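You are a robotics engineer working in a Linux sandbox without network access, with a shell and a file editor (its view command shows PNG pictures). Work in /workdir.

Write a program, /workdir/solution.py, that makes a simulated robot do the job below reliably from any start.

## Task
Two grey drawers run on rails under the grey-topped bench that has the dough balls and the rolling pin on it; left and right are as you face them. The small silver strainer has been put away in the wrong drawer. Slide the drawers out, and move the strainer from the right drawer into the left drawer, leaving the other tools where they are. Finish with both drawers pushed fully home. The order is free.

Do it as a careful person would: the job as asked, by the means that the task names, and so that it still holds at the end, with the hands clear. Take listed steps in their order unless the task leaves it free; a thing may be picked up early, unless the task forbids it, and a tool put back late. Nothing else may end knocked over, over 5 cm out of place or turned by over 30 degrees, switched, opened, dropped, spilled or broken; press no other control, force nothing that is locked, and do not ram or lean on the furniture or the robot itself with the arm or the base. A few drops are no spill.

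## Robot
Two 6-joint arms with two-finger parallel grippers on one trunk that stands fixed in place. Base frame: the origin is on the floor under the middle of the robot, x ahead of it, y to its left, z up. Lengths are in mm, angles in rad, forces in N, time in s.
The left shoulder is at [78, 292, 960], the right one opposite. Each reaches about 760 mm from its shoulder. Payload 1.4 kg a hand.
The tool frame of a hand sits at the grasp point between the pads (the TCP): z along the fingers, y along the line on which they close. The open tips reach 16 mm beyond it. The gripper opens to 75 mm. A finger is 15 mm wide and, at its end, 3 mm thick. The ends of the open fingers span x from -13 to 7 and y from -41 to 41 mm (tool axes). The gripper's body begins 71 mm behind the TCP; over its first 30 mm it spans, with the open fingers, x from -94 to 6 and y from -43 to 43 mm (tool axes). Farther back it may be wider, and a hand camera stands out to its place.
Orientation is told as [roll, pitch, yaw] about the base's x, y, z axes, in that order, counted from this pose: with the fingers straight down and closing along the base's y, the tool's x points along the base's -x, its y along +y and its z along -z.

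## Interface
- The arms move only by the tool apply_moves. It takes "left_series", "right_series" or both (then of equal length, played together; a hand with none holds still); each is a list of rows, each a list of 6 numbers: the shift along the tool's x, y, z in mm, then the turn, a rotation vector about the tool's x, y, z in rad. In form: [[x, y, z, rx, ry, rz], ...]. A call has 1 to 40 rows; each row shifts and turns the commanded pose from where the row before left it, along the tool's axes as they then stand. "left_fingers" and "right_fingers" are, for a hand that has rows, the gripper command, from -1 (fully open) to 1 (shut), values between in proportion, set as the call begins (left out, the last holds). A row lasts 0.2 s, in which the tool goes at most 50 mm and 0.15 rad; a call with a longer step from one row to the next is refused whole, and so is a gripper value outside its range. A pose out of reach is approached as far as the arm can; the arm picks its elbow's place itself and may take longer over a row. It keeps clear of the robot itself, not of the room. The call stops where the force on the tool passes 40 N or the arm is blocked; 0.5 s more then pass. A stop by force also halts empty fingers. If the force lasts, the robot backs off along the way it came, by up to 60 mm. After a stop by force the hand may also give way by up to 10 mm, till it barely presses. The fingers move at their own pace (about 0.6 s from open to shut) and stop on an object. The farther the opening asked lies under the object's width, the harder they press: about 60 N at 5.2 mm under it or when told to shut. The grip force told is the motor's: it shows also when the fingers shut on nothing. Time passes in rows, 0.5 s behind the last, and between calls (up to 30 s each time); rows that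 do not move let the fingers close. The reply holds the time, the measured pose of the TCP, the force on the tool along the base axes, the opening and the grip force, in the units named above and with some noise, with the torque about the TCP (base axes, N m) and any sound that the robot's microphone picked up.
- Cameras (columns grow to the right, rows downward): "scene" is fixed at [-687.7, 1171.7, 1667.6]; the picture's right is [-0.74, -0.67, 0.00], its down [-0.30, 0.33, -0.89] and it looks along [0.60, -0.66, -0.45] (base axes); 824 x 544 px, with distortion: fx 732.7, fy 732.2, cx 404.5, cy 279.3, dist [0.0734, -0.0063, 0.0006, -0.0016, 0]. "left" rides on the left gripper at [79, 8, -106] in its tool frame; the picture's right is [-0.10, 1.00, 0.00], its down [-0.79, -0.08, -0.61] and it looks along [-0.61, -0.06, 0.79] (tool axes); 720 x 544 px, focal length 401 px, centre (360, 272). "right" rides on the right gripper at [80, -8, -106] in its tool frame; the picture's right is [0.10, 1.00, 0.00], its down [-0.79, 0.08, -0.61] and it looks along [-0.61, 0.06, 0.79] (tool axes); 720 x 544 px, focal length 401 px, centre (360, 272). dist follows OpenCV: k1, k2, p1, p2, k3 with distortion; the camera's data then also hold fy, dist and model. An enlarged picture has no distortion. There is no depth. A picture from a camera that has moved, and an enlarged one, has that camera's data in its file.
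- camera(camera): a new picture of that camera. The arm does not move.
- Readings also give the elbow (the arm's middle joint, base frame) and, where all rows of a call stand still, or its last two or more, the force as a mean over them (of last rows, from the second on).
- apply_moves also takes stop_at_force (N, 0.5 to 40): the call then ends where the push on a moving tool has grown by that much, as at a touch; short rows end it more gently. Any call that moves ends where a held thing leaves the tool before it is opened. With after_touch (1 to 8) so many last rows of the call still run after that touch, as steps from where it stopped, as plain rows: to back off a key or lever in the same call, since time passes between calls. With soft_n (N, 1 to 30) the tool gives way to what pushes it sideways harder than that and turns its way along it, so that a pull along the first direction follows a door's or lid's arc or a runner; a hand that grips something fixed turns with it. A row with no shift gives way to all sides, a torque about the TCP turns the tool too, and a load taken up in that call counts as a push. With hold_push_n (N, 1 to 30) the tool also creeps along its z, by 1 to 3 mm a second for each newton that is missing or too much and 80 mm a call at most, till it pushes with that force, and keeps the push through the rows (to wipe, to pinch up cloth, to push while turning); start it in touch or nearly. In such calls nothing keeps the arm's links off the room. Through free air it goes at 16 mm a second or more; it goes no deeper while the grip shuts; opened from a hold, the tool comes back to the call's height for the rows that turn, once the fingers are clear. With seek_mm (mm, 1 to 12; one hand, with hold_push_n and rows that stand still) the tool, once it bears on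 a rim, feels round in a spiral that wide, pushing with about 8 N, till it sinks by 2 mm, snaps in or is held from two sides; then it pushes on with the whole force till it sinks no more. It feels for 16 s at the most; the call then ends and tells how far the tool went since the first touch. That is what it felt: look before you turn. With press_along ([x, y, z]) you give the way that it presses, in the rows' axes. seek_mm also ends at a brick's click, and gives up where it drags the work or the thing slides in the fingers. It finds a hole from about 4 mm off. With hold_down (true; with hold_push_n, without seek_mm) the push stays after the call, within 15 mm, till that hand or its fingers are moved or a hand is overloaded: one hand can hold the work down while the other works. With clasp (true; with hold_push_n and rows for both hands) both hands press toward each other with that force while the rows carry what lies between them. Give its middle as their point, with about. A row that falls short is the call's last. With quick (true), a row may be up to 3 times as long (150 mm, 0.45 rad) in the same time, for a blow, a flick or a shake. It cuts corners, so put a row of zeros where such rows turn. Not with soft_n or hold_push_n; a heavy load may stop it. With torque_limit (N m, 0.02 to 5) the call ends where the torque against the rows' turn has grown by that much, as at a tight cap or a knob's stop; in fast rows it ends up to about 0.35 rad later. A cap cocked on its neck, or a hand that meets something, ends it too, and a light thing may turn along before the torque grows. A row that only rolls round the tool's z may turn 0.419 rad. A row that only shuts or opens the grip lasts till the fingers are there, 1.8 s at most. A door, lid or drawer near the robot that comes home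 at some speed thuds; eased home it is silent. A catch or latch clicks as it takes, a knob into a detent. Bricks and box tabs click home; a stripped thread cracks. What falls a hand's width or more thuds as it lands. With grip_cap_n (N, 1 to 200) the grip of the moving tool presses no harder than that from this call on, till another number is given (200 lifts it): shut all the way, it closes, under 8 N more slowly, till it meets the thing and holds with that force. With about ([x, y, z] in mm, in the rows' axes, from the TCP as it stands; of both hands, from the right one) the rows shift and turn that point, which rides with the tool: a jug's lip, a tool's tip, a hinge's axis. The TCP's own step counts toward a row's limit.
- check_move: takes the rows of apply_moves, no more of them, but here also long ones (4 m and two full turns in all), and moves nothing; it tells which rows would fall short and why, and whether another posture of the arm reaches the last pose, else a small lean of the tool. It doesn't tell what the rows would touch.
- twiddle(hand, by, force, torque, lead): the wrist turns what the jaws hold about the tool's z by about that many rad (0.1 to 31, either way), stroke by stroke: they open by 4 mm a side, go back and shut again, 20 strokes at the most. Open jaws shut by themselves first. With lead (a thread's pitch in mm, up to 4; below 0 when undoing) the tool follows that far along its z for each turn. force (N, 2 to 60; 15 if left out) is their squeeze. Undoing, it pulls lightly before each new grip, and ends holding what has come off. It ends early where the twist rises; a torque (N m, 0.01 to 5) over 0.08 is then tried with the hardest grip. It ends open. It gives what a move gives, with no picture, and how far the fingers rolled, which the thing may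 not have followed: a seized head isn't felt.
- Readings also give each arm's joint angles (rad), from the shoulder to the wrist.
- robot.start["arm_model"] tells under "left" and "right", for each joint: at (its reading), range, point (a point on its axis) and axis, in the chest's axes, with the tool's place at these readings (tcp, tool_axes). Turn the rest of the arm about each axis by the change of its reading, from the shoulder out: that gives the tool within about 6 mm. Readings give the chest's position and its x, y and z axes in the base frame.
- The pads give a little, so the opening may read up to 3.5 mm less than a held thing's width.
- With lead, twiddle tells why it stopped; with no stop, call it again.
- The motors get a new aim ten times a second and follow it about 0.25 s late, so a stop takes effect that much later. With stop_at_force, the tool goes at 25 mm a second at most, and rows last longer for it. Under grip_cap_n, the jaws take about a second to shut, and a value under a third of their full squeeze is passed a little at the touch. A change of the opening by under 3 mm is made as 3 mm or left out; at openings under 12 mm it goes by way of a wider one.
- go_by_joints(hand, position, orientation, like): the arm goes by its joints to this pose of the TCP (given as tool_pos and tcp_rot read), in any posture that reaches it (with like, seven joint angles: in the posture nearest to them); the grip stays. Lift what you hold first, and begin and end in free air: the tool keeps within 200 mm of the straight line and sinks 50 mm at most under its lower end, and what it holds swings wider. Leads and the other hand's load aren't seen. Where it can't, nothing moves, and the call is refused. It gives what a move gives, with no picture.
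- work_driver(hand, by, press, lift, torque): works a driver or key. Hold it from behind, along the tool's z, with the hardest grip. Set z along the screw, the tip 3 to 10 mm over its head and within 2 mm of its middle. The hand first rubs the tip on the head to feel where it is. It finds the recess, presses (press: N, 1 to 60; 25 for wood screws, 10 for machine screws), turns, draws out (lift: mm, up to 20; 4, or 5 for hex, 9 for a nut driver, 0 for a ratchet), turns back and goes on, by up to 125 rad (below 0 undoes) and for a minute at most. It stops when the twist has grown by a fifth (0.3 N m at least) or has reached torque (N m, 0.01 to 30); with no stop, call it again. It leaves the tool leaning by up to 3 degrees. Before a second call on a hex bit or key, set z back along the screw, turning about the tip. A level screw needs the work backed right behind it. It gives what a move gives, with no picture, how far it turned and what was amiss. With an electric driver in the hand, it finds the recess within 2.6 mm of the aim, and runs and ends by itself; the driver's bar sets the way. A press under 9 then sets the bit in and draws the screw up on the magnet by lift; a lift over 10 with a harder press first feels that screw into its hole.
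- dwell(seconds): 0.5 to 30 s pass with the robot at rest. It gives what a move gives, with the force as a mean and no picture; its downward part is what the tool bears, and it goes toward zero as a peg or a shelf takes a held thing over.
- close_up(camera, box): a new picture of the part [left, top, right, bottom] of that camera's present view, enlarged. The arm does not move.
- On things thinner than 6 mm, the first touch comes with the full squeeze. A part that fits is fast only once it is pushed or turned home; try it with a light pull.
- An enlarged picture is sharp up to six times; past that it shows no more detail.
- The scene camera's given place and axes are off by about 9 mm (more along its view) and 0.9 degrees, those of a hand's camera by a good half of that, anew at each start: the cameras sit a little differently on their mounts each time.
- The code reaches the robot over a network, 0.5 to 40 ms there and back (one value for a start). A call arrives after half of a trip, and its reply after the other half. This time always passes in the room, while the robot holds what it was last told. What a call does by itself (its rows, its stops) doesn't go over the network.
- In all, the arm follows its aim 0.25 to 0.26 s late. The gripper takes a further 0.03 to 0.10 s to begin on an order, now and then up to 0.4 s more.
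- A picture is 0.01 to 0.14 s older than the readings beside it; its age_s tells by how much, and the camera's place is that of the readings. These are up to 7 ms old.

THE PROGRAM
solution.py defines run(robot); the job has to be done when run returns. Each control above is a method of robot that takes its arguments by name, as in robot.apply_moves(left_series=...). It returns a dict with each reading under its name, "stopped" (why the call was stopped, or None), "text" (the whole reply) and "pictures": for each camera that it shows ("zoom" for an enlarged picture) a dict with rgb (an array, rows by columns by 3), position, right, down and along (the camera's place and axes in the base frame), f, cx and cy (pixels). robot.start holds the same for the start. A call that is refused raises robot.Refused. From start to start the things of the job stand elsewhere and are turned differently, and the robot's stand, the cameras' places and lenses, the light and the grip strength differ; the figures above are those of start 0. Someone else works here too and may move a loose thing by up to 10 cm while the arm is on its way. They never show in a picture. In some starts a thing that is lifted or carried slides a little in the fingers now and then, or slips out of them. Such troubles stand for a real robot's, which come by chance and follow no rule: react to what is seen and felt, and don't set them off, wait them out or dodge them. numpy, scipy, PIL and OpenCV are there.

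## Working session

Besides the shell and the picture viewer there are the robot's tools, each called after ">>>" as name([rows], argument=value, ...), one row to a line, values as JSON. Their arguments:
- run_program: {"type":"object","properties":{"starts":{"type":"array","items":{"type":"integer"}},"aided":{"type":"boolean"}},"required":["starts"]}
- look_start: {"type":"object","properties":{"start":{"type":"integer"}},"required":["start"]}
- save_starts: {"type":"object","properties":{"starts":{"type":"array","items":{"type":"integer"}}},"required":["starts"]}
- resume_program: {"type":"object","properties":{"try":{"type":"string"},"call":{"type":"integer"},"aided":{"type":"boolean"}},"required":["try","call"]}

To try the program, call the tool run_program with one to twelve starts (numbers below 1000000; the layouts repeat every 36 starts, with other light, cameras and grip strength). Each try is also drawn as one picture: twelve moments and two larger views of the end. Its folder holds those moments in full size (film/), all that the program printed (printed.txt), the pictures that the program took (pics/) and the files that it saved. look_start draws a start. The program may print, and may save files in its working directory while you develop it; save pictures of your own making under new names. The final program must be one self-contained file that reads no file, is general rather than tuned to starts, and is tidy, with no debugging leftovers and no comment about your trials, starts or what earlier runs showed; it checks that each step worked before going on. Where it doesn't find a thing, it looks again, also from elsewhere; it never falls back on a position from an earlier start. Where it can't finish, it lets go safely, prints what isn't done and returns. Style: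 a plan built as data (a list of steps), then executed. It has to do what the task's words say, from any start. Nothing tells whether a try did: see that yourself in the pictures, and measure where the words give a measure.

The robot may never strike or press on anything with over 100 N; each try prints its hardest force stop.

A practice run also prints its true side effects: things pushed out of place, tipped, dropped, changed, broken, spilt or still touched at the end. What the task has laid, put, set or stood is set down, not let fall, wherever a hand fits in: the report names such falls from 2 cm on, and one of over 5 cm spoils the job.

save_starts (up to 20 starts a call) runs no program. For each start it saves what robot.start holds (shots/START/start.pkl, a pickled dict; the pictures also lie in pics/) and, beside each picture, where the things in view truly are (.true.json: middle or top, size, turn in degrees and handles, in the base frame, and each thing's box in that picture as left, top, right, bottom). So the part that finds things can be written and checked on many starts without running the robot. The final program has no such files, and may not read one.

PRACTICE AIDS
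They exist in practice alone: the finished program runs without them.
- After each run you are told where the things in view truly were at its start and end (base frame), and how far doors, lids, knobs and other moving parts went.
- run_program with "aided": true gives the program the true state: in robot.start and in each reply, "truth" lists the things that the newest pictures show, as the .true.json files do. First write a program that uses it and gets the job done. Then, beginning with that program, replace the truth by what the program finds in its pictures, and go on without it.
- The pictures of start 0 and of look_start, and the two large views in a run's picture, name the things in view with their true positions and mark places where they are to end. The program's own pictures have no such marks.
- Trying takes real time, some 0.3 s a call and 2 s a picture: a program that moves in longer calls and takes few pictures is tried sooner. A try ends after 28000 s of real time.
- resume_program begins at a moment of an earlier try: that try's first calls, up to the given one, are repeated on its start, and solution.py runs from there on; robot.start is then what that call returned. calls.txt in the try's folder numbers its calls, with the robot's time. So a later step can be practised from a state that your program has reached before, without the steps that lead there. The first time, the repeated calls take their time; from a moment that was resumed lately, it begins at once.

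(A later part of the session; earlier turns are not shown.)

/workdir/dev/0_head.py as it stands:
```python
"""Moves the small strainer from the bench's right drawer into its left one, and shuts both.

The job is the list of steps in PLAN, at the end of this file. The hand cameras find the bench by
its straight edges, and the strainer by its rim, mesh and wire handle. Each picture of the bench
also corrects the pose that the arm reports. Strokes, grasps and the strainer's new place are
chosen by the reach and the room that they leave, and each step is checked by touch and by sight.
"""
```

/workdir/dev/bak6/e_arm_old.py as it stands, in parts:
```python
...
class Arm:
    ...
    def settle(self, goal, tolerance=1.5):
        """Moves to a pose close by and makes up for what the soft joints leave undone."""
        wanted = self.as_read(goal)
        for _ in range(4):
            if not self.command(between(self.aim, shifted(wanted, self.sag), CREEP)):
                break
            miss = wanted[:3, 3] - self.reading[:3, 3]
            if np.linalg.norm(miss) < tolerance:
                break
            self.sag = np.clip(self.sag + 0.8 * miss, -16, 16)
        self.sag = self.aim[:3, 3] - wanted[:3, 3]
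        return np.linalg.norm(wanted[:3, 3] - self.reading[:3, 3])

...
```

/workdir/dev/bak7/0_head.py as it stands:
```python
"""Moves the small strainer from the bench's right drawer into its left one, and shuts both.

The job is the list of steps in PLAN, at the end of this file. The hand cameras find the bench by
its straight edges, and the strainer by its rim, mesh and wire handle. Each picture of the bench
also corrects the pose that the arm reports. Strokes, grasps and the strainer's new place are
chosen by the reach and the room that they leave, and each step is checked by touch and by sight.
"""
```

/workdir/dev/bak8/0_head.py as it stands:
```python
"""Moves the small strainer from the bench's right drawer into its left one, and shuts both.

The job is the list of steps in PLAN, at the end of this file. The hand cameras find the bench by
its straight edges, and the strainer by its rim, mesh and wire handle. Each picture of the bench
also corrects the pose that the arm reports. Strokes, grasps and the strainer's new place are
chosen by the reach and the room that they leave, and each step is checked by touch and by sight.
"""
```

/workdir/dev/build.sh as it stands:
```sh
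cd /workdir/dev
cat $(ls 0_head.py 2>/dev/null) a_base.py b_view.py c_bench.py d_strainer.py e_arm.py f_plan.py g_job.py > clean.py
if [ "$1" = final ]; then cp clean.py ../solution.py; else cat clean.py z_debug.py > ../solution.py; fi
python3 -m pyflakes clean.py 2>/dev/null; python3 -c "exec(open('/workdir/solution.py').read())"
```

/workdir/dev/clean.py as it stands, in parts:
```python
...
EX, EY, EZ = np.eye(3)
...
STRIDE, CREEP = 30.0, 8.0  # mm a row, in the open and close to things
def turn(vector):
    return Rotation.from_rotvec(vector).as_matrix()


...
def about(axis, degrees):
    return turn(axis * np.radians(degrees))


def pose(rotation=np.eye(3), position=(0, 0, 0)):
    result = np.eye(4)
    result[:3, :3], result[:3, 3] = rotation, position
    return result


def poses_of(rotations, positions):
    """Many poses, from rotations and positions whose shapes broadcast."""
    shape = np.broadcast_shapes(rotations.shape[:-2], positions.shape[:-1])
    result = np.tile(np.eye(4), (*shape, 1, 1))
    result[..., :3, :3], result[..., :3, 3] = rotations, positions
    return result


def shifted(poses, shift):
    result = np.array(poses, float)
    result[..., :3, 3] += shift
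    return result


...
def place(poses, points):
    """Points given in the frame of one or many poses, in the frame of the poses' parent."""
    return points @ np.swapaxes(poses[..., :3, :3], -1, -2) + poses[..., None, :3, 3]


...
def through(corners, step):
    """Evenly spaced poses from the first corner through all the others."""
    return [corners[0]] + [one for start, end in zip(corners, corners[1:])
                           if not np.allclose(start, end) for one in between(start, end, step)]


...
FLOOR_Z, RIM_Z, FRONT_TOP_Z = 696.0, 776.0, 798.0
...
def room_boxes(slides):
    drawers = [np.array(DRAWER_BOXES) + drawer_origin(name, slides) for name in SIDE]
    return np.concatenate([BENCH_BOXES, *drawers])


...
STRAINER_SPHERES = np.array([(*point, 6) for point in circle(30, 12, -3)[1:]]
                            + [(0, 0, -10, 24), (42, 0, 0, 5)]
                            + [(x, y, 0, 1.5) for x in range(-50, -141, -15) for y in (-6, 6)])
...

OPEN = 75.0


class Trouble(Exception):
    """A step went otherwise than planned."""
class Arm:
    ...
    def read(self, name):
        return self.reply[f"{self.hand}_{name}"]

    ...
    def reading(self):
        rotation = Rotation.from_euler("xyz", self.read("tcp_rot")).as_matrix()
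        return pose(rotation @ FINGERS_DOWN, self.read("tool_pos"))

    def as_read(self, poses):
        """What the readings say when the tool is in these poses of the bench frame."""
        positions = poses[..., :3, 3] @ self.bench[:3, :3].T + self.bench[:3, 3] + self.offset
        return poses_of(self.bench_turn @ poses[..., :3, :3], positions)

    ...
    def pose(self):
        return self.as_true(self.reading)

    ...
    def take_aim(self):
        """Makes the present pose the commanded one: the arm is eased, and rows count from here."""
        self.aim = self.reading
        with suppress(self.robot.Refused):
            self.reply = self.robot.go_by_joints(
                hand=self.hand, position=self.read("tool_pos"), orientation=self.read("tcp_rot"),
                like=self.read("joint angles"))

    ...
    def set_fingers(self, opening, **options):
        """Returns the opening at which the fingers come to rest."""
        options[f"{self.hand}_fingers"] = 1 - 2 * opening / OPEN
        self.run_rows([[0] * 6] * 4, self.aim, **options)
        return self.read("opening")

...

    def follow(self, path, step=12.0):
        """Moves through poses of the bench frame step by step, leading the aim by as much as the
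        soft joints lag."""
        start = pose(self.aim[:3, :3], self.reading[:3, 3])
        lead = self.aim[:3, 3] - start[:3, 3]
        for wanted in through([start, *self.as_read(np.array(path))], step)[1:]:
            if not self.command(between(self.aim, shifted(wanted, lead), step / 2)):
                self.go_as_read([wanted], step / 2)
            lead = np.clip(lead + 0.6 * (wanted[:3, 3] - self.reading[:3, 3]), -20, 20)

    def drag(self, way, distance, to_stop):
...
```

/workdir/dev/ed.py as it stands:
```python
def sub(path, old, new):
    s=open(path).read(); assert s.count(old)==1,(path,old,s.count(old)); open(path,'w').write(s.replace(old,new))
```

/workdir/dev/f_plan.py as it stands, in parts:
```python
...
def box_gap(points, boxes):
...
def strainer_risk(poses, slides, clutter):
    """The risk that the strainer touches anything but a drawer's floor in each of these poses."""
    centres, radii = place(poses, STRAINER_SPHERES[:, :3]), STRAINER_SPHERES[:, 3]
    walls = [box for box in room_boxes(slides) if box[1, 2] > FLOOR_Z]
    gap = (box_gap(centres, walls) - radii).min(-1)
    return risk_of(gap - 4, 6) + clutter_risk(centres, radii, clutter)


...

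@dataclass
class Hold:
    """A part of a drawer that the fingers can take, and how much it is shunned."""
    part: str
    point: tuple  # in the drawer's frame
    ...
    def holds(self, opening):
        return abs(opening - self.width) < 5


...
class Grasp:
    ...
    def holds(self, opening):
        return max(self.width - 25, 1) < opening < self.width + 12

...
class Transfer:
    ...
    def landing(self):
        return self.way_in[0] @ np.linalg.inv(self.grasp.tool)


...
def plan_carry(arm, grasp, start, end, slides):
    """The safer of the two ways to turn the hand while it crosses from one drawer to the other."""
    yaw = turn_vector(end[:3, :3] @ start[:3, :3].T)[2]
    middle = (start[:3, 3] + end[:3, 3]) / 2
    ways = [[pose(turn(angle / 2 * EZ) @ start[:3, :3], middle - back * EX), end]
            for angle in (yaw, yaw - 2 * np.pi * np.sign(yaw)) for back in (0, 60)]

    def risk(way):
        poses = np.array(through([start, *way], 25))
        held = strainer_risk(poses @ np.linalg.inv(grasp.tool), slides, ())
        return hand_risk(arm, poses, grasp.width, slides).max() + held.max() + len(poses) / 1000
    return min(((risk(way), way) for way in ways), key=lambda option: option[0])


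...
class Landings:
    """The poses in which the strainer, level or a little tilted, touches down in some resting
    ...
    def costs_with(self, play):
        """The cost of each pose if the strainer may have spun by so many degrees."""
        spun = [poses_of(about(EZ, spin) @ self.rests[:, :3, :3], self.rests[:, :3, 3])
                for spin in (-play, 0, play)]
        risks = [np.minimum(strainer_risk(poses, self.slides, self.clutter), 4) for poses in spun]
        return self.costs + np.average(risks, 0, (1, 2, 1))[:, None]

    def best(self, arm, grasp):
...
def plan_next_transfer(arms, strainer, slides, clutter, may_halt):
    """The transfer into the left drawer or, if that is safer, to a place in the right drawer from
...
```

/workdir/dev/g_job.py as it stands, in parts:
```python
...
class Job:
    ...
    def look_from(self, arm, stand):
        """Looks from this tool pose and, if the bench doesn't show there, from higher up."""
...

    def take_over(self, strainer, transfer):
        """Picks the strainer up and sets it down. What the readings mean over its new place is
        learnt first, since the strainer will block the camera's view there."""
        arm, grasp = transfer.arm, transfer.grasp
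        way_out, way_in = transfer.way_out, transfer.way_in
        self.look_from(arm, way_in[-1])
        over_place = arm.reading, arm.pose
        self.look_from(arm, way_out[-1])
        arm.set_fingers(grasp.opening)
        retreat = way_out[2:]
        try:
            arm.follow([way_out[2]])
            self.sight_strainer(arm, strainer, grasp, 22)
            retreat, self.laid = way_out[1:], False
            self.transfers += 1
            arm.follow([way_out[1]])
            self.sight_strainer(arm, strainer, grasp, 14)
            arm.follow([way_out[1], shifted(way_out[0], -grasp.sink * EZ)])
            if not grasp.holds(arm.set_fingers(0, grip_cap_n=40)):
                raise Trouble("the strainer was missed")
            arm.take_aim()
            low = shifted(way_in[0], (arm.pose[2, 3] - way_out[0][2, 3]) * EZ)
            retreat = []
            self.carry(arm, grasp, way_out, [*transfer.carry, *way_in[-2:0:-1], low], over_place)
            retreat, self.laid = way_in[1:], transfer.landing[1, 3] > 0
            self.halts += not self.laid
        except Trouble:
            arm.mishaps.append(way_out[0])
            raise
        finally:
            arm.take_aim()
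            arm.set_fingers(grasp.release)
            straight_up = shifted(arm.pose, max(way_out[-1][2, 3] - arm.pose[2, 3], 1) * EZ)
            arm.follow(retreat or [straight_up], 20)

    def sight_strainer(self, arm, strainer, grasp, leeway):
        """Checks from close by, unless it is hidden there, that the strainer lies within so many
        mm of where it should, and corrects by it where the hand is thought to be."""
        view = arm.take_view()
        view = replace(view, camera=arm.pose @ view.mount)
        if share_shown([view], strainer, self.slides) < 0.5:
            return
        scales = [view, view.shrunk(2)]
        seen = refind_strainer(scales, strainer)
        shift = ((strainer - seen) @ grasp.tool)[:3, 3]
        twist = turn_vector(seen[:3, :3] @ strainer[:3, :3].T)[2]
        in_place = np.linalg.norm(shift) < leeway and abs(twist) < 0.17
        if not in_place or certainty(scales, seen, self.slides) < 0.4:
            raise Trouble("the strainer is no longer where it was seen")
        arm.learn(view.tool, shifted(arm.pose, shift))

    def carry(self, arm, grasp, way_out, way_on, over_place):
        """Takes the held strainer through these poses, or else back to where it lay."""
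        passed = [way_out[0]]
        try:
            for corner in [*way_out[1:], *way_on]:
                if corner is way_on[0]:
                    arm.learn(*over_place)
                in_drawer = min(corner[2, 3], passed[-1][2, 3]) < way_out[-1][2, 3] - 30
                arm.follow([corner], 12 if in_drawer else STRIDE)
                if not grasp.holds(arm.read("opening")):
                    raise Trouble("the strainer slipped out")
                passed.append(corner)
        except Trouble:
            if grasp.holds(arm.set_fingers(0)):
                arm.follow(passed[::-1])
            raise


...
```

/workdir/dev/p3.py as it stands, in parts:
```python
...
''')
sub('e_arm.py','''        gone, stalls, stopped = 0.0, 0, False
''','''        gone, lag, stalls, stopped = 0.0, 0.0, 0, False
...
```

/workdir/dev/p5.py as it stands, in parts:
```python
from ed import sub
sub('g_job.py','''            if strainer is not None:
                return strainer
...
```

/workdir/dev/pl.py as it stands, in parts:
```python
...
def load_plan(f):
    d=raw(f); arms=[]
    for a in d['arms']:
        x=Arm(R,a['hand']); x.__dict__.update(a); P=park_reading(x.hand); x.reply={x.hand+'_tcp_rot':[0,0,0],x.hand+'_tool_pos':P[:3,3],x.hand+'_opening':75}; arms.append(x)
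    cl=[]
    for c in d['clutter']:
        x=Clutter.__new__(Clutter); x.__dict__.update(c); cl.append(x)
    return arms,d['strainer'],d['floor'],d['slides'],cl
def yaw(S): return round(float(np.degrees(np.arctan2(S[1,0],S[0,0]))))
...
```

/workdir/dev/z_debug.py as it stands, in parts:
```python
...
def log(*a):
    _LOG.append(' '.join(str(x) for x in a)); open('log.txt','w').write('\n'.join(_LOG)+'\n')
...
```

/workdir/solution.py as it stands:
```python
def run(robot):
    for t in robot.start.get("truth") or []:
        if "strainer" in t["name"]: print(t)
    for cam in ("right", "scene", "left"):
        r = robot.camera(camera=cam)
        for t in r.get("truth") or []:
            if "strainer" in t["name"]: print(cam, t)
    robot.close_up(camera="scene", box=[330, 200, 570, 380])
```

```bash
cd /workdir/dev; mkdir -p bak9; cp 0_head.py [a-g]_*.py clean.py bak9/; cat > e1.py <<'E'
from ed import sub
sub('e_arm.py','''OPEN = 75.0
''','''OPEN = 75.0
GIVE = 16.0  # by how much a hand may stay above its way before it counts as held up
''')
sub('e_arm.py','''    def follow(self, path, step=12.0):
        """Moves through poses of the bench frame step by step, leading the aim by as much as the
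        soft joints lag."""''','''    def follow(self, path, step=12.0, give=GIVE):
        """Moves through poses of the bench frame step by step, leading the aim by as much as the
        soft joints lag, unless something holds the hand up."""''')
sub('e_arm.py','''            lead = np.clip(lead + 0.6 * (wanted[:3, 3] - self.reading[:3, 3]), -20, 20)
''','''            miss = wanted[:3, 3] - self.reading[:3, 3]
            if miss[2] < -give:
                self.take_aim()
                raise Trouble(f"the {self.hand} hand was held up on its way down")
            lead = np.clip(lead + 0.6 * miss, -20, 20)
''')
s=open('g_job.py').read()
a=s.index('    def take_over(self'); b=s.index('    def sight_strainer(')
s=s[:a]+'''    def take_over(self, strainer, transfer):
        """Picks the strainer up and sets it down. What the arm should read over its new place is
        learnt first, since the strainer will block the camera's view there."""
        arm, grasp, way_out = transfer.arm, transfer.grasp, transfer.way_out
        self.look_from(arm, transfer.way_in[-1])
        readings = arm.as_read(np.array([transfer.midway, *transfer.way_in]))
        self.look_from(arm, way_out[-1])
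        arm.set_fingers(grasp.opening)
        ways_up = [way_out]
        try:
            arm.follow([way_out[2]])
            self.sight_strainer(arm, strainer, grasp, 22)
            self.laid = False
            self.transfers += 1
            arm.follow([way_out[1]])
            self.sight_strainer(arm, strainer, grasp, 14)
            arm.follow([way_out[1], shifted(way_out[0], -grasp.sink * EZ)], give=GIVE + grasp.sink)
            if not grasp.holds(arm.set_fingers(0, grip_cap_n=40)):
                raise Trouble("the strainer was missed")
            arm.take_aim()
            midway, *way_in = map(arm.as_true, readings)
            ways_up.append(way_in)
            low = shifted(way_in[0], (arm.pose[2, 3] - way_out[0][2, 3]) * EZ)
            self.carry(arm, grasp, [*way_out[1:], midway, *way_in[:0:-1], low])
            self.laid = transfer.landing[1, 3] > 0
            self.halts += not self.laid
        except Trouble:
            arm.mishaps.append(way_out[0])
            raise
        finally:
            arm.take_aim()
            arm.set_fingers(grasp.release)
            _, *corners, top = min(ways_up, key=lambda way: way_off(way, arm.pose))
            arm.follow([one for one in corners if one[2, 3] > arm.pose[2, 3] + 3] + [top], 20)

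'''+s[b:]
a=s.index('    def carry(self'); b=s.index('\n\n@dataclass\nclass Step')
s=s[:a]+'''    def carry(self, arm, grasp, way):
        """Takes the held strainer through these poses, or else back to where it lay."""
        passed, high = [arm.pose], max(corner[2, 3] for corner in way)
        try:
            for corner in way:
                in_drawer = min(corner[2, 3], passed[-1][2, 3]) < high - 30
                arm.follow([corner], 12 if in_drawer else STRIDE)
                if not grasp.holds(arm.read("opening")):
                    raise Trouble("the strainer slipped out")
                passed.append(corner)
        except Trouble:
            if grasp.holds(arm.set_fingers(0)):
                arm.mishaps.append(way[-1])
                arm.follow(passed[::-1], give=np.inf)
            raise
'''+s[b:]
open('g_job.py','w').write(s)
E
grep -n "carry\b\|carry_risk\|plan_carry" f_plan.py; cat ed.py
```

```text
292:    carry: list
317:def plan_carry(arm, grasp, start, end, slides):
347:    places. Each place may carry a cost for what is still to be done from there."""
392:        carry_risk, carry = plan_carry(arm, grasp, way_out[-1], way_in[-1], landings.slides)
393:        cost += grasp.cost + out_risk + in_risk + carry_risk / 2
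394:        transfers.append(Transfer(cost, arm, grasp, way_out, carry, way_in))
def sub(path, old, new):
    s=open(path).read(); assert s.count(old)==1,(path,old,s.count(old)); open(path,'w').write(s.replace(old,new))
```

```bash
cd /workdir/dev; cat >> e1.py <<'E'
sub('g_job.py','''            _, *corners, top = min(ways_up, key=lambda way: way_off(way, arm.pose))
            arm.follow([one for one in corners if one[2, 3] > arm.pose[2, 3] + 3] + [top], 20)
''','''            arm.follow(nearest_way_up(ways_up, arm.pose), 20)
''')
sub('f_plan.py','    carry: list\n','    midway: np.ndarray\n')
sub('f_plan.py','''def plan_carry(arm, grasp, start, end, slides):
    """The safer of the two ways to turn the hand while it crosses from one drawer to the other."""
''','''def nearest_way_up(ways, start):
    """What is left to go of the way up that passes nearest to this pose."""
    *corners, top = min(ways, key=lambda way: ((way - start)[:, :3, 3] ** 2).sum(-1).min())
    return [corner for corner in corners if corner[2, 3] > start[2, 3] + 3] + [top]


def plan_midway(arm, grasp, start, end, slides):
    """The safest pose, turned either way round, by which to cross from one place to the other."""
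''')
sub('f_plan.py','''    ways = [[pose(turn(angle / 2 * EZ) @ start[:3, :3], middle - back * EX), end]
            for angle in (yaw, yaw - 2 * np.pi * np.sign(yaw)) for back in (0, 60)]

    def risk(way):
        poses = np.array(through([start, *way], 25))
''','''    midways = [pose(turn(angle / 2 * EZ) @ start[:3, :3], middle - back * EX)
               for angle in (yaw, yaw - 2 * np.pi * np.sign(yaw)) for back in (0, 60)]

    def risk(midway):
        poses = np.array(through([start, midway, end], 25))
''')
sub('f_plan.py','''held.max() + len(poses) / 1000
    return min(((risk(way), way) for way in ways), key=lambda option: option[0])''','''held.max() + len(poses) / 1000
    return min(((risk(midway), midway) for midway in midways), key=lambda option: option[0])''')
sub('f_plan.py','carry_risk, carry = plan_carry(','carry_risk, midway = plan_midway(')
sub('f_plan.py','way_out, carry, way_in))','way_out, midway, way_in))')
E
PYTHONPATH=. python3 e1.py; sh build.sh
cat > t72.py <<'E'
exec(open('pl.py').read())
def variant(k,w,cap):
    def costs_with(self, play):
        def spun(spin): return poses_of(about(EZ, spin) @ self.rests[:, :3, :3], self.rests[:, :3, 3])
        risks = [np.minimum(strainer_risk(spun(spin), self.slides, self.clutter), 4) for spin in (-play, 0, play)]
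        walls = [np.minimum(strainer_risk(spun(k*spin), self.slides, ()), cap) for spin in (-play, play)]
        return self.costs + (np.average(risks, 0, (1, 2, 1)) + w*np.mean(walls,0))[:, None]
    Landings.costs_with=costs_with
def margin(L,sl):
    walls = [box for box in room_boxes(sl) if box[1, 2] > FLOOR_Z]
    out=[]
    for sg in (1,-1):
        a=0
        while a<60:
            P=pose(about(EZ,sg*a)@L[:3,:3],L[:3,3])
            if (box_gap(place(P,STRAINER_SPHERES[:,:3]),walls)-STRAINER_SPHERES[:,3]).min()<3: break
            a+=1
        out.append(a)
    return min(out)
fs=sorted(glob.glob('/workdir/runs/02[2-5]_*/plan*.pkl'))[::-1][int(sys.argv[1])::2]
for f in fs:
    arms,S,_,sl,cl=load_plan(f); out=[]
    for v in ((1,0,4),(1.7,0.4,3)):
        variant(*v)
        t=plan_next_transfer(arms,S,sl,cl,S[1,3]<0); g=t.grasp; L=t.landing
        out.append('%.2f %s w%2d to %4d %4d %4d spin room %2d'%(t.cost,t.arm.hand[0],g.width,L[0,3],L[1,3],yaw(L),margin(L,sl)))
    print(f[14:-4],'|',' || '.join(out),flush=True)
E
export OMP_NUM_THREADS=1; (timeout 570 python3 t72.py 0 > /tmp/a0 2>&1 & timeout 570 python3 t72.py 1 > /tmp/a1 2>&1; wait); sort /tmp/a0 /tmp/a1
```

```text
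022_start1019/plan018 | 4.65 r w 4 to -191  124  180 spin room 50 || 4.67 r w 4 to -191  124  180 spin room 50
023_start1020/plan024 | 16.88 l w14 to -154   68  -90 spin room 17 || 17.34 l w14 to -136 -284  -80 spin room 10
023_start1020/plan036 | 27.69 l w14 to -137 -276  -90 spin room 20 || 27.83 l w14 to -137 -276  -90 spin room 20
023_start1020/plan048 | 28.43 r w14 to    6 -196  -40 spin room 60 || 28.43 r w14 to    6 -196  -40 spin room 60
023_start1020/plan060 | 27.48 l w14 to   -2  -92   50 spin room 60 || 27.48 l w14 to   -2  -92   50 spin room 60
023_start1020/plan072 | 29.11 l w14 to -137 -276  -90 spin room 20 || 29.14 l w14 to -137 -276  -90 spin room 20
023_start1020/plan084 | 26.02 r w14 to   22 -196  -40 spin room 60 || 26.02 r w14 to   22 -196  -40 spin room 60
023_start1020/plan097 | 25.01 l w14 to   22 -196  -40 spin room 60 || 25.01 l w14 to   22 -196  -40 spin room 60
023_start1020/plan109 | 22.10 l w14 to -155  292   90 spin room 16 || 22.26 l w14 to -155  292   90 spin room 16
023_start1021/plan022 | 4.45 r w14 to -144 -140  130 spin room 60 || 4.45 r w14 to -144 -140  130 spin room 60
023_start1021/plan034 | 1.76 l w14 to -120  236  170 spin room 59 || 1.76 l w14 to -120  236  170 spin room 59
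023_start1022/plan022 | 2.06 l w 4 to -139  252  170 spin room 50 || 2.06 l w 4 to -139  252  170 spin room 50
023_start1023/plan020 | 3.35 l w 4 to -180  252  170 spin room 50 || 3.35 l w 4 to -180  252  170 spin room 50
023_start1024/plan022 | 2.35 l w14 to  -72  236  -20 spin room 29 || 2.46 l w14 to  -72  236  -20 spin room 29
023_start1025/plan022 | 2.61 r w14 to -211   68  -90 spin room 17 || 2.77 r w14 to -211   68  -90 spin room 17
023_start1026/plan018 | 4.19 r w14 to -205 -196  -80 spin room 10 || 4.45 r w14 to -205 -196  -80 spin room 10
023_start1026/plan031 | 3.32 r w 4 to -203  124  180 spin room 49 || 3.34 r w 4 to -203  124  180 spin room 49
023_start1027/plan022 | 3.28 r w 4 to -201  124  178 spin room 46 || 3.30 r w 4 to -201  124  178 spin room 46
023_start1028/plan018 | 5.20 r w14 to -121  236    0 spin room 49 || 5.46 r w14 to -121  236    0 spin room 49
023_start1029/plan020 | 5.16 r w 4 to -201  124  180 spin room 50 || 5.08 l w 4 to  -65  228  180 spin room 55
023_start1030/plan022 | 1.88 l w 4 to -186  252  170 spin room 50 || 1.89 l w 4 to -186  252  170 spin room 50
023_start1031/plan022 | 2.80 l w 4 to -117  243  170 spin room 54 || 2.80 l w 4 to -117  243  170 spin room 54
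024_start1020/plan022 | 1.51 l w14 to  -21  228    0 spin room 55 || 1.51 l w14 to  -21  228    0 spin room 55
024_start1031/plan022 | 1.69 l w14 to -123  236  170 spin room 59 || 1.69 l w14 to -123  236  170 spin room 59
024_start110/plan021 | 3.89 l w14 to -191   68  -80 spin room  7 || 4.30 l w14 to  -87  236    0 spin room 48
025_start1046/plan022 | 3.32 l w14 to -152   68  -80 spin room  7 || 3.36 l w14 to  -19 -196  -20 spin room 60
025_start1048/plan022 | 2.49 l w14 to   -1  236   10 spin room 59 || 2.49 l w14 to   -1  236   10 spin room 59
025_start1056/plan022 | 1.96 l w14 to   -4  236   10 spin room 59 || 1.96 l w14 to   -4  236   10 spin room 59
025_start1058/plan022 | 1.78 l w 4 to -182  252  170 spin room 50 || 1.78 l w 4 to -182  252  170 spin room 50
025_start1060/plan022 | 1.90 l w14 to -184  292   70 spin room 12 || 2.03 l w14 to -184  292   70 spin room 12
025_start1064/plan018 | 5.09 r w14 to  -16 -156   10 spin room 60 || 5.29 r w14 to  -16 -156   10 spin room 60
025_start1064/plan030 | 4.77 r w14 to -185 -188  -80 spin room 21 || 5.13 r w14 to -185 -188  -80 spin room 21
025_start1064/plan041 | 4.72 r w 4 to -193  260   70 spin room  8 || 4.79 r w 4 to -105  236   10 spin room 59
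025_start1067/plan022 | 2.18 l w 4 to -191  252  170 spin room 50 || 2.20 l w 4 to -191  252  170 spin room 50
025_start1070/plan022 | 2.13 l w14 to -124  236  170 spin room 59 || 2.13 l w14 to -124  236  170 spin room 59
025_start1071/plan022 | 2.25 l w 4 to -181  252  170 spin room 50 || 2.25 l w 4 to -181  252  170 spin room 50
025_start1076/plan018 | 5.75 r w14 to   -7  -92    0 spin room 31 || 5.75 r w14 to   -7  -92    0 spin room 31
025_start1076/plan030 | 2.43 l w14 to   -5  228    0 spin room 55 || 2.43 l w14 to   -5  228    0 spin room 55
025_start1079/plan022 | 2.06 l w 4 to -190  252  170 spin room 50 || 2.08 l w 4 to -190  252  170 spin room 50
025_start1092/plan024 | 1.87 l w14 to  -20  228  -10 spin room 45 || 1.87 l w14 to  -20  228  -10 spin room 45
```

```bash
cd /workdir/dev; cat > e2.py <<'E'
from ed import sub
sub('f_plan.py','''        """The cost of each pose if the strainer may have spun by so many degrees."""
        spun = [poses_of(about(EZ, spin) @ self.rests[:, :3, :3], self.rests[:, :3, 3])
                for spin in (-play, 0, play)]
        risks = [np.minimum(strainer_risk(poses, self.slides, self.clutter), 4) for poses in spun]
        return self.costs + np.average(risks, 0, (1, 2, 1))[:, None]
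''','''        """The cost of each pose if the strainer may have spun by so many degrees. Its handle is
        to clear the walls even if it has spun a good deal more."""
        def risk(spin, clutter):
            poses = poses_of(about(EZ, spin) @ self.rests[:, :3, :3], self.rests[:, :3, 3])
            return np.minimum(strainer_risk(poses, self.slides, clutter), 4)
        likely = np.average([risk(spin, self.clutter) for spin in (-play, 0, play)], 0, (1, 2, 1))
        caught = risk(-1.7 * play, ()) + risk(1.7 * play, ())
        return self.costs + (likely + caught / 7)[:, None]
''')
E
PYTHONPATH=. python3 e2.py; sh build.sh; awk 'length>100' clean.py; cat > t73.py <<'E'
exec(open('pl.py').read())
for f in ('025_start1064/plan041','025_start1046/plan022','024_start110/plan021'):
    arms,S,_,sl,cl=load_plan('/workdir/runs/'+f+'.pkl')
    t=plan_next_transfer(arms,S,sl,cl,S[1,3]<0); g=t.grasp; L=t.landing
    print(f,'%.2f %s w%2d to %4d %4d %4d'%(t.cost,t.arm.hand[0],g.width,L[0,3],L[1,3],yaw(L)),t.midway[:3,3])
    print([c[:3,3].round() for c in nearest_way_up([t.way_out,t.way_in],t.way_in[0])])
E
OMP_NUM_THREADS=1 python3 t73.py; grep -n "log('  follow\|_wrap(Arm,'follow'" z_debug.py
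```

```text
025_start1064/plan041 4.79 r w 4 to -105  236   10 [-119.7   61.4  844.9]
[array([-135.,  253.,  782.]), array([-135.,  253.,  807.]), array([-135.,  253.,  849.])]
025_start1046/plan022 3.36 l w14 to  -19 -196  -20 [-116.7 -174.1  834.7]
[array([ -73., -174.,  767.]), array([-123., -174.,  792.]), array([-123., -174.,  834.])]
024_start110/plan021 4.29 l w14 to  -87  236    0 [-161.8   30.7  837.3]
[array([-164.,  237.,  777.]), array([-164.,  237.,  802.]), array([-164.,  237.,  844.])]
24:_wrap(Arm,'follow',lambda r,t,s,path,*a,**k: log('  follow miss',s.pose[:3,3]-path[-1][:3,3]))
```

```bash
cd /workdir/dev; sh build.sh; cat >> ../solution.py <<'E'
_plan=plan_next_transfer; _SAB=[True]
def plan_next_transfer(*a,**k):
    t=_plan(*a,**k); L=t.landing
    if _SAB[0] and L[1,3]>0:
        _SAB[0]=False
        end=place(L,np.array([(-120.,0,0)]))[0]
        sl=a[2]['left']
        shift=(-sl+45-end[0],0,0) if abs(yaw_of(L))<60 else (0,348-L[1,3],0)
        log('SABOTAGE',shift)
        t.way_in=[shifted(p,np.array(shift,float)) for p in t.way_in]
    return t
def yaw_of(S): return np.degrees(np.arctan2(S[1,0],S[0,0]))
E
python3 -c "exec(open('/workdir/solution.py').read())"
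```

```text
(no output)
```

>>> run_program(starts=[1058,1048,1024], aided=true)

```text
start 1058: the program ran to its end; ended at 626 s after 592 calls; force stops 0; side effects: bench tea strainer on the floor; picture: runs/027_start1058/film.png
truly, at the start (base frame, mm): right shaping bench drawer middle [690.0, -130.0, 723.0], slid to 0.0 (shut 0.0, open 320.0); left shaping bench drawer middle [690.0, 230.0, 723.0], slid to 0.0 (shut 0.0, open 320.0); tea strainer middle [745.0, -130.0, 720.0], turned -178.0 degrees; rolling pin middle [640.0, 380.0, 908.0], turned -90.0 degrees; flour bowl middle [700.0, -230.0, 915.0], turned -180.0 degrees; pastry brush middle [770.0, 450.0, 886.0], turned -100.0 degrees; dough in a tub middle [750.0, -500.0, 907.0], turned 180.0 degrees; dough tub middle [750.0, -500.0, 944.0], turned -90.0 degrees; dough ball middle [720.0, 50.0, 899.0]; dough tub lid middle [750.0, -500.0, 1003.0], turned -90.0 degrees; whisk middle [772.0, 230.0, 723.0], turned 179.0 degrees
truly, at the end (base frame, mm): right shaping bench drawer middle [690.0, -130.0, 723.0], slid to 0.0 (shut 0.0, open 320.0); left shaping bench drawer middle [690.0, 230.0, 723.0], slid to 0.0 (shut 0.0, open 320.0); tea strainer middle [195.0, 169.0, 44.0], turned 43.0 degrees; rolling pin middle [640.0, 380.0, 908.0], turned -90.0 degrees
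truly, parts that move: right shaping bench drawer slides from 0 (shut) to 320 (open) mm: 0 at the start, 0 to 307.6 on the way, 0 at the end; left shaping bench drawer slides from 0 (shut) to 320 (open) mm: 0 at the start, 0 to 305.4 on the way, 0 at the end
The strainer can't be made out, but was felt to be held till it was laid.
The strainer lies in the left drawer, and both drawers are home.

start 1048: the program ran to its end; ended at 582 s after 606 calls; force stops 0; side effects: none; picture: runs/027_start1048/film.png
truly, at the start (base frame, mm): right shaping bench drawer middle [690.0, -130.0, 723.0], slid to 0.0 (shut 0.0, open 320.0); left shaping bench drawer middle [690.0, 230.0, 723.0], slid to 0.0 (shut 0.0, open 320.0); rolling pin middle [640.0, 380.0, 908.0], turned -90.0 degrees; flour bowl middle [700.0, -230.0, 915.0], turned -180.0 degrees; pastry brush middle [770.0, 450.0, 886.0], turned -100.0 degrees; dough in a tub middle [750.0, -500.0, 907.0], turned 180.0 degrees; dough tub middle [750.0, -500.0, 944.0], turned -90.0 degrees; dough ball middle [720.0, 50.0, 899.0]; dough tub lid middle [750.0, -500.0, 1003.0], turned -90.0 degrees; whisk middle [772.0, 230.0, 723.0], turned 179.0 degrees
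truly, at the end (base frame, mm): right shaping bench drawer middle [690.0, -130.0, 723.0], slid to 0.0 (shut 0.0, open 320.0); left shaping bench drawer middle [690.0, 230.0, 723.0], slid to 0.0 (shut 0.0, open 320.0); rolling pin middle [640.0, 380.0, 908.0], turned -90.0 degrees
truly, parts that move: right shaping bench drawer slides from 0 (shut) to 320 (open) mm: 0 at the start, 0 to 312.6 on the way, 0 at the end; left shaping bench drawer slides from 0 (shut) to 320 (open) mm: 0 at the start, 0 to 317.5 on the way, 0 at the end
Trying to move the strainer into the left drawer: the left arm can't reach
The strainer lies in the left drawer, and both drawers are home.

start 1024: the program ran to its end; ended at 724 s after 858 calls; force stops 1, the hardest at 46 N; side effects: none; picture: runs/027_start1024/film.png
truly, at the start (base frame, mm): right shaping bench drawer middle [690.0, -130.0, 723.0], slid to 0.0 (shut 0.0, open 320.0); left shaping bench drawer middle [690.0, 230.0, 723.0], slid to 0.0 (shut 0.0, open 320.0); rolling pin middle [640.0, 380.0, 908.0], turned -90.0 degrees; flour bowl middle [700.0, -230.0, 915.0], turned -180.0 degrees; pastry brush middle [770.0, 450.0, 886.0], turned -100.0 degrees; dough ball middle [720.0, 50.0, 899.0]; dough in a tub middle [750.0, -500.0, 907.0], turned 180.0 degrees; dough tub middle [750.0, -500.0, 944.0], turned -90.0 degrees; potato masher middle [772.0, -186.0, 726.0], turned -178.0 degrees; dough tub lid middle [750.0, -500.0, 1003.0], turned -90.0 degrees; whisk middle [772.0, 230.0, 723.0], turned 179.0 degrees
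truly, at the end (base frame, mm): right shaping bench drawer middle [690.0, -130.0, 723.0], slid to 0.0 (shut 0.0, open 320.0); left shaping bench drawer middle [690.0, 230.0, 723.0], slid to 0.0 (shut 0.0, open 320.0); tea strainer middle [782.0, 281.0, 720.0], turned 1.0 degrees; rolling pin middle [640.0, 380.0, 908.0], turned -90.0 degrees
truly, parts that move: right shaping bench drawer slides from 0 (shut) to 320 (open) mm: 0 at the start, 0 to 320 on the way, 0 at the end; left shaping bench drawer slides from 0 (shut) to 320 (open) mm: 0 at the start, 0 to 318.3 on the way, 0 at the end
Trying to move the strainer into the left drawer: the left arm was stopped: stopped in row 4 (left hand): the force on the tool passed its limit at 46 N (the readings are from after the stop); the commanded pose is now the measured one
The strainer lies in the left drawer, and both drawers are home.
```

```bash
cd /workdir; f=runs/027_start1058/log.txt; n=$(grep -n SABOTAGE $f | cut -d: -f1); sed -n "$((n-1)),$((n+125))p" $f | cut -c1-190 | grep -vE "^  [lr] [0-9.]+ 0 " | tail -75
```

```text
  l 253.4 2 [-143.5 -148.6  838.7] lag [ -2.8   3.3 -12. ] [ 1.1  0.8 -0. ] F [-1.7  1.9 -2.7] op 5.2 32.4
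  l 254.4 2 [-143.7 -147.6  847.7] lag [ -3.    4.  -12.9] [ 1.1  0.8 -0. ] F [-4.1  5.1 -3.7] op 5.2 32.3
  follow miss [-0.   0.6 -0.7]
  l 255.3 2 [-146.2 -122.9  852.4] lag [-3.   0.4 -7.6] [1.1 0.8 0.1] F [ 4.9 -7.4  0.4] op 5.2 32.3
  l 256.5 3 [-148.   -92.3  849.4] lag [-2.4  0.6 -6.7] [0.9 0.6 0.1] F [ 5.1 -6.4 -0.3] op 5.2 31.9
  l 257.4 2 [-150.7  -64.7  848.4] lag [-2.4 -0.9 -5.3] [1.  0.8 0.2] F [ 5.2 -6.6 -0.9] op 5.2 32.6
  l 258.4 2 [-152.7  -34.   847.4] lag [-1.8  0.2 -4.1] [0.8 0.7 0.4] F [ 5.3 -4.7 -0.7] op 5.2 31.9
  l 259.3 2 [-157.1   -5.3  846.6] lag [-3.3  0.8 -2.9] [1.  0.8 0.3] F [ 3.3 -3.3 -1.2] op 5.2 32.3
  l 260.3 2 [-158.8   21.5  844.3] lag [-3.4 -0.2 -3.3] [1.  0.7 0.3] F [ 5.1 -5.6 -1. ] op 5.2 32.1
  l 261.2 2 [-159.4   51.3  843.9] lag [-1.9  0.7 -2.8] [0.9 0.5 0.4] F [ 4.4 -3.9 -1.3] op 5.2 32.4
  l 262.2 2 [-162.9   78.4  843.4] lag [-2.2 -0.1 -2.3] [0.7 0.9 0.4] F [ 3.4 -2.8  0.1] op 5.2 32.3
  follow miss [ 0.2 -0.6  0.8]
  l 263.1 2 [-164.9  106.8  842.9] lag [-2.1 -0.2 -2.7] [0.8 0.9 0.4] F [ 1.5 -1.6 -1.2] op 5.2 32.0
  l 264.1 2 [-167.2  135.7  843.8] lag [-2.4  0.2 -2. ] [0.6 0.7 0.3] F [ 2.8 -2.4 -0.3] op 5.2 32.3
  l 265.0 2 [-169.   164.9  843.6] lag [-2.4  1.2 -1.8] [0.6 0.8 0.4] F [ 5.1 -2.6 -0.7] op 5.2 32.4
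  l 266.0 2 [-170.1  192.   843.8] lag [-1.6  0.5 -1.3] [0.5 0.7 0.3] F [ 5.7 -2.2 -1. ] op 5.2 31.9
  l 267.0 2 [-172.2  220.6  843.5] lag [-1.2  0.5 -1.2] [0.3 0.7 0.2] F [ 4.3 -1.1 -0.6] op 5.2 32.3
  l 267.9 2 [-173.7  249.8  843.8] lag [-0.2  1.1 -0.5] [0.3 0.4 0.3] F [ 4.2 -0.4 -1. ] op 5.2 33.0
  l 268.9 2 [-178.   277.   843.8] lag [-1.8  0.3  0. ] [0.3 0.4 0.2] F [-0.7 -0.5 -1.6] op 5.2 32.6
  l 269.8 2 [-178.7  305.4  843.8] lag [-1.1 -0.1  0.6] [ 0.2 -0.3  0.4] F [-4.3 -2.5 -1.3] op 5.2 32.3
  l 270.8 2 [-180.2  333.5  843.4] lag [-0.5 -0.9  0.8] [0.3 0.  0.2] F [-3.  -2.4 -1.6] op 5.2 32.0
  l 271.7 2 [-182.9  363.9  843.3] lag [-0.8  0.5  1.2] [ 0.2 -0.1  0.3] F [-3.6 -3.  -1.1] op 5.2 32.4
  l 272.7 2 [-185.4  390.8  842.5] lag [-1.2 -0.5  0.8] [ 0.6 -0.2  0.2] F [-3.1 -4.4 -0.5] op 5.2 32.8
  follow miss [-0.5 -0.6 -0.2]
  l 273.6 2 [-182.   393.5  835.1] lag [2.1 2.  3.8] [ 0.7 -0.5  0.2] F [ 0.2 -1.6  1.9] op 5.2 32.7
  l 274.8 3 [-185.   391.4  822.3] lag [0.9 1.3 3.3] [ 0.6 -0.3  0.2] F [-0.4 -0.4  2.7] op 5.2 32.6
  l 275.7 2 [-184.8  391.2  813.8] lag [1.1 1.1 5.7] [ 0.6 -0.3  0.1] F [0.6 0.6 2.7] op 5.2 32.4
  l 276.9 3 [-184.4  391.4  812.1] lag [ 1.5  1.1 16.1] [ 0.2 -0.6  0.2] F [-3.9 -1.5 10.7] op 5.2 32.6
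  follow miss [ 0.5 -0.  11.4]
  l 277.8 2 [-184.8  392.2  809.5] lag [ 1.3  1.9 22.6] [-0.1 -0.7  0.4] F [-3.1  2.4 16.2] op 5.2 34.5
  l 279.5 3 [-180.7  396.7  800.8] lag [ 5.3  6.8 26.9] [ 0.2 -1.8  0.3] F [-4.3  2.6 18.8] op 8.0 36.1
  l 281.0 2 [-166.7  409.1  790.6] lag [22.  22.3 25.8] [ 3.6 -5.1  0.6] F [-2.7  3.5 12.6] op 10.1 33.3
  l 282.6 3 [-162.5  413.6  779.9] lag [37.2 37.3 24.2] [ 6.8 -8.3  1.8] F [ 0.9  6.7 10.4] op 12.6 36.7
  follow miss [22.5 22.1  4.2]
  l 284.1 2 [-161.6  413.3  776. ] lag [41.9 40.7 28.9] [ 7.6 -9.3  2.2] F [-1.6  7.2 13.2] op 13.6 36.4
  l 285.9 4 [-167.9  421.3  753.2] lag [22.1 35.1 10.4] [ 7.3 -4.8  1.7] F [-0.2  4.4  1.6] op 5.6 29.7
  l 286.7 1 [-169.6  420.9  751. ] lag [24.2 38.3 11.1] [ 7.7 -4.9  1.7] F [2.5 8.  1. ] op 5.6 29.4
  l 287.6 2 [-171.7  420.2  746.8] lag [25.8 41.3 13.5] [ 8.5 -5.3  1.6] F [0.3 8.1 2.6] op 5.6 29.3
  l 288.6 2 [-174.1  419.7  738.8] lag [27.2 44.5 14.8] [ 9.3 -5.5  1.7] F [0.  8.5 4.4] op 5.6 29.2
  l 289.6 2 [-176.3  419.2  729.8] lag [28.7 47.7 15.4] [ 9.9 -5.7  1.8] F [0.  8.8 4.3] op 5.6 28.8
  follow miss [ 8.6 27.7  1.3]
  l 291.9 4 [-176.5  422.3  730.7] lag [-0.2  3.1  0.9] [0.7 0.1 0.2] F [-1.2  0.  -0.4] op 16.4 0.0 EXTRA ['heard: thud, thud']
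  l 292.8 2 [-183.8  409.4  739.3] lag [-4.7  0.6 -5.5] [ 0.   0.8 -0. ] F [ 3.2  1.8 -5.3] op 16.4 0.1
  l 294.0 3 [-183.4  399.9  759.9] lag [-4.2 -0.2 -3.7] [0.2 0.7 0. ] F [ 0.7  0.6 -2.5] op 16.4 0.0
  l 294.9 2 [-185.1  391.9  774.7] lag [-3.8  1.  -4.4] [-0.2  0.7  0.2] F [-0.2  0.8 -2.6] op 16.4 0.0
  l 295.9 2 [-185.5  391.3  787.1] lag [-4.3  0.6 -5.1] [-0.2  0.7  0.2] F [-0.2  0.  -3.3] op 16.4 0.1
  l 296.8 2 [-185.4  390.7  799.9] lag [-4.5 -0.1 -5.4] [-0.2  0.7  0.1] F [-1.3 -1.  -3. ] op 16.4 0.1
  l 297.8 2 [-183.3  391.5  814.1] lag [-2.7  0.3 -5.7] [-0.1  0.6  0.1] F [-0.5  0.1 -2.5] op 16.4 0.1
  l 298.7 2 [-185.   390.8  829. ] lag [-3.4 -0.4 -5.1] [-0.2  0.7  0.2] F [-0.2 -0.5 -2.9] op 16.4 0.0
  l 299.7 2 [-185.2  391.2  842.3] lag [-3.7 -0.3 -5.6] [-0.2  0.8  0.2] F [ 0.3 -0.5 -2.5] op 16.4 0.0
  follow miss [-0.3 -0.2 -0.4]
  l 303.7 10 [-218.6  179.4  948.3] lag [-2.3 -0.6 -3.8] [-0.4  0.2 -0.1] F [-2.9  0.6 -2.5] op 16.4 0.1
  l 305.4 4 [-217.9  180.1  950.3] lag [-1.6  0.1 -1.8] [-0.2  0.1 -0.2] F [-0.6  1.2 -0.7] op 74.9 0.1
LOOK 27 left good [41, 6, 105] 0.86 0.86 corr [-2.8 -6.4  4.3] [ 0.1 -0.2 -0.1] off [ 0.4  1.5 -0.8] slides [306.1 308.3] [305.3, 307.5] [195.0, 169.0, 44.0] 43.0 25 [-17.0, 105.0]
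  l 309.2 7 [-209.3  249.6  931.5] lag [ 1.4 -0.2  3.2] [ 0.2 -0.3  0. ] F [-2.5 -0.2  1.1] op 74.9 0.1
LOOK 28 left good [79, 19, 77] 0.80 0.80 corr [-0.9 -1.5  0.5] [-0.  -0.1  0.2] off [ 1.3  3.1 -1.3] slides [306.3 308.3] [305.3, 307.5] [195.0, 169.0, 44.0] 43.0 25 [-17.0, 105.0]
  l 313.0 7 [-123.9  180.9  918.5] lag [-2.1  0.9  1.2] [-0.4 -0.4 -0.2] F [-6.   0.9 -1.9] op 74.9 0.0
LOOK 29 left good [0, 0, 118] 0.86 0.86 corr [ 1.5  0.4 -0.7] [-0.2 -0.  -0.1] off [-0.2  2.6 -0.6] slides [306.3 308.3] [305.3, 307.5] [195.0, 169.0, 44.0] 43.0 25 [-17.0, 105.0]
  l 317.2 10 [-217.5  118.5  954.1] lag [ 2.7  1.4 -0.6] [ 0.1 -0.2  0.1] F [ 5.  -0.5  1. ] op 74.9 0.1
LOOK 30 left good [87, 0, 105] 0.84 0.84 corr [-0.5  3.3 -0.2] [-0.3  0.3 -0. ] off [ 0.3 -0.6 -0.4] slides [306.6 308.3] [305.3, 307.5] [195.0, 169.0, 44.0] 43.0 25 [-17.0, 105.0]
STRAINER [27, 28, 29, 30] [-41.5  90.  729.4] 4 [13.4  0.  55.7] [-0.6 -0.4] 0.28 0.28 3.2s
STRAINER [27, 28, 29, 30] [102.2  44.7 698.1] -85 [  0.2  -0.6 -57.3] [0.3 0.1] 0.26 0.30 2.3s
  l 329.0 17 [-256.3  381.5 1029.2] lag [-1.  -1.1 -1.2] [ 0.  -0.5  0.3] F [-2.7 -2.6 -3.3] op 74.9 0.0
  r 333.2 14 [-220.3 -180.   951.4] lag [-1.8 -0.  -0.7] [-0.1 -0.5  0.1] F [-1.6 -1.7 -1. ] op 74.5 0.0
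LOOK 31 right good [16, 49, 85] 0.74 0.74 corr [-3.6 -1.3  2. ] [ 0.2  0.2 -0.1] off [ 2.5 -1.  -4.4] slides [306.6 308.7] [305.3, 307.5]
  r 337.7 10 [-221.6 -118.3  955.4] lag [ 0.8 -1.2  0.7] [-0.2 -0.4  0.3] F [-0.9 -2.7  0. ] op 74.5 0.1
LOOK 32 right good [0, 90, 77] 0.72 0.73 corr [0.3 0.3 0.4] [ 0.  -0.3  0. ] off [ 2.2 -1.3 -4.8] slides [306.6 309. ] [305.3, 307.5]
  r 342.1 10 [-151.1 -179.5  925.5] lag [-4.1  0.6  2. ] [ 0.1  0.3 -0.4] F [-5.3 -1.8 -1.5] op 74.5 0.1
LOOK 33 right good [0, 0, 116] 0.79 0.79 corr [ 2.1  1.5 -2.4] [-0.1  0.3 -0.1] off [ 0.2 -2.8 -2.4] slides [306.6 309. ] [305.3, 307.5]
  r 345.8 7 [-209.5 -250.2  926.1] lag [ 3.4 -0.4 -2.2] [-0.2  0.  -0.3] F [5.  1.7 0.2] op 74.5 0.0
LOOK 34 right good [28, 91, 66] 0.80 0.80 corr [-1.  -2.7  1.5] [-0.  -0.2  0. ] off [ 1.2 -0.1 -3.9] slides [306.3 308.6] [305.3, 307.5] [195.0, 169.0, 44.0] 43.0 25 [-17.0, 105.0]
STRAINER [27, 28, 29, 30] [ -3.4 148.9 730.2] 31 [13.6  0.1 55.7] [ 0.2 -0.1] 0.24 0.25 3.3s
STRAINER [27, 28, 29, 30] [102.2  44.7 698.1] -85 [  0.2  -0.6 -57.3] [0.3 0.1] 0.26 0.30 2.4s
STRAINER [31, 32, 33, 34] [ 68.2 -86.1 729.6] 143 [13.3  0.  55.7] [-0.4  0.1] 0.24 0.34 3.5s
STRAINER [31, 32, 33, 34] [102.4 -73.  697.5] 2 [ -0.5  -0.1 -57.3] [-0.3  1.2] 0.26 0.31 2.5s
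```

```bash
cd /workdir; for k in 1048 1024; do f=runs/027_start$k/log.txt; n=$(grep -n "TROUBLE" $f | head -1| cut -d: -f1); grep -E "SABOT|TRANSFER" $f;  sed -n "$((n-8)),$((n+12))p" $f | cut -c1-190; done
```

```text
TRANSFER 2.44 left width 14 [-75.8   0.    6.8] z [ 2.6  0.  -9.7] out [ 0.  0. 70.] to [ -1.8 236.  730. ] 0 in [-85.   0.  70.] 18.7s
SABOTAGE (np.float64(-155.36467993057443), 0, 0)
TRANSFER 1.68 left width 14 [-75.2   0.    6.9] z [ 1.7  0.  -9.8] out [ 0.  0. 70.] to [-17.4 236.  730. ] 0 in [-50.   0.  70.] 7.9s
TRANSFER 2.08 left width 14 [-55.4   0.    7. ] z [ -0.9   0.  -10. ] out [ 0.  0. 70.] to [-106.8  236.   730. ] 0 in [ 0.  0. 70.] 19.4s
SABOTAGE (np.float64(-51.36467993057448), 0, 0)
TRANSFER 2.31 left width 14 [-57.8  -0.9   6.7] z [ 2.6  1.3 -9.6] out [ 0.  0. 70.] to [-19. 228. 730.] 0 in [-25.   0.  70.] 20.2s
  l 274.8 2 [-211.1  232.7  784.6] lag [1.2 0.7 5.7] [ 0.2 -0.1  0.2] F [ 0.3 -0.2  3. ] op 17.1 38.3
  l 275.7 2 [-211.3  232.1  774.9] lag [0.9 0.1 5.2] [ 0.2 -0.2  0.2] F [ 0.  -0.2  2.5] op 16.8 37.4
  l 276.6 2 [-210.9  232.9  765.9] lag [1.3 0.5 4.9] [ 0.2 -0.2  0.3] F [-0.2 -0.7  2.3] op 16.8 37.6
  follow miss [ 0.1  0.2 -0.4]
  l 277.5 2 [-208.9  232.6  754.8] lag [3.3 0.3 4.3] [ 0.2 -0.5  0.3] F [0.3 0.2 2.7] op 16.8 36.9
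  l 278.4 2 [-208.7  232.9  753.2] lag [ 4.8  0.4 12.9] [ 0.2 -0.6  0.3] F [-1.8 -1.2 12.5] op 16.8 36.7
  l 279.6 3 [-207.8  232.9  749.7] lag [ 7.   0.5 25. ] [ 0.2 -0.7  0.3] F [-4.9 -1.2 28.4] op 16.5 35.5
  l 281.4 0 [-212.2  233.2  752.2] lag [0.  0.  0.2] [0. 0. 0.] F [ 0.2 -0.4  0.5] op 16.5 34.8
TROUBLE in run_rows the left arm was stopped: stopped in row 4 (left hand): the force on the tool passed its limit at 46 N (the readings are from after the stop); the commanded pose is now t
TROUBLE in command the left arm was stopped: stopped in row 4 (left hand): the force on the tool passed its limit at 46 N (the readings are from after the stop); the commanded pose is now th
TROUBLE in follow the left arm was stopped: stopped in row 4 (left hand): the force on the tool passed its limit at 46 N (the readings are from after the stop); the commanded pose is now the
  l 282.7 4 [-212.2  233.2  752.2] lag [0.  0.  0.2] [0. 0. 0.] F [ 0.5  0.1 -0.9] op 16.5 34.6
  l 283.7 2 [-212.8  232.9  756. ] lag [-1.2 -0.1 -3. ] [0.1 0.4 0. ] F [ 3.7 -0.3 -4.2] op 16.5 34.8
  l 284.6 2 [-214.7  233.2  764. ] lag [-4.4  0.4 -4. ] [0.2 1.1 0.2] F [ 2.5 -1.2 -2.8] op 16.5 34.5
  l 285.5 2 [-213.1  232.9  773.6] lag [-5.   0.4 -4.1] [0.3 1.  0.2] F [ 1.4 -1.5 -5. ] op 16.5 35.0
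  l 286.4 2 [-211.5  232.1  782.5] lag [-4.6 -0.3 -4.1] [0.3 1.  0.1] F [ 0.8 -0.1 -4.5] op 16.5 34.9
  l 287.3 2 [-210.8  232.4  791.5] lag [-4.2 -0.4 -3.7] [0.3 0.9 0.1] F [-0.4 -0.3 -4.2] op 16.5 34.9
  l 288.2 2 [-210.5  232.5  801.5] lag [-3.7 -0.4 -4.1] [0.3 0.9 0.2] F [-0.4 -0.6 -2.1] op 16.5 34.6
  l 289.2 2 [-210.7  232.7  812.5] lag [-3.6 -0.4 -3.7] [0.3 0.9 0.2] F [-0.2  0.4 -2.5] op 16.5 34.6
  l 290.1 2 [-211.7  232.8  822.7] lag [-4.4 -0.3 -3.9] [0.3 0.9 0.2] F [ 0.5 -0.4 -2.7] op 16.5 34.3
  l 291.0 2 [-211.   232.6  833.5] lag [-4.1 -0.5 -3.6] [0.3 0.9 0.2] F [-0.5  0.1 -2.6] op 16.5 35.2sed: invalid option -- '8'
Usage: sed [OPTION]... {script-only-if-no-other-script} [input-file]...

  -n, --quiet, --silent
                 suppress automatic printing of pattern space
      --debug
                 annotate program execution
  -e script, --expression=script
                 add the script to the commands to be executed
  -f script-file, --file=script-file
                 add the contents of script-file to the commands to be executed
  --follow-symlinks
                 follow symlinks when processing in place
  -i[SUFFIX], --in-place[=SUFFIX]
                 edit files in place (makes backup if SUFFIX supplied)
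  -l N, --line-length=N
                 specify the desired line-wrap length for the 'l' command
  --posix
                 disable all GNU extensions.
  -E, -r, --regexp-extended
                 use extended regular expressions in the script
                 (for portability use POSIX -E).
  -s, --separate
                 consider files as separate rather than as a single,
                 continuous long stream.
      --sandbox
                 operate in sandbox mode (disable e/r/w commands).
  -u, --unbuffered
                 load minimal amounts of data from the input files and flush
                 the output buffers more often
  -z, --null-data
                 separate lines by NUL characters
      --help     display this help and exit
      --version  output version information and exit

If no -e, --expression, -f, or --file option is given, then the first
non-option argument is taken as the sed script to interpret.  All
remaining arguments are names of input files; if no input files are
specified, then the standard input is read.

GNU sed home page: <https://www.gnu.org/software/sed/>.
General help using GNU software: <https://www.gnu.org/gethelp/>.
```

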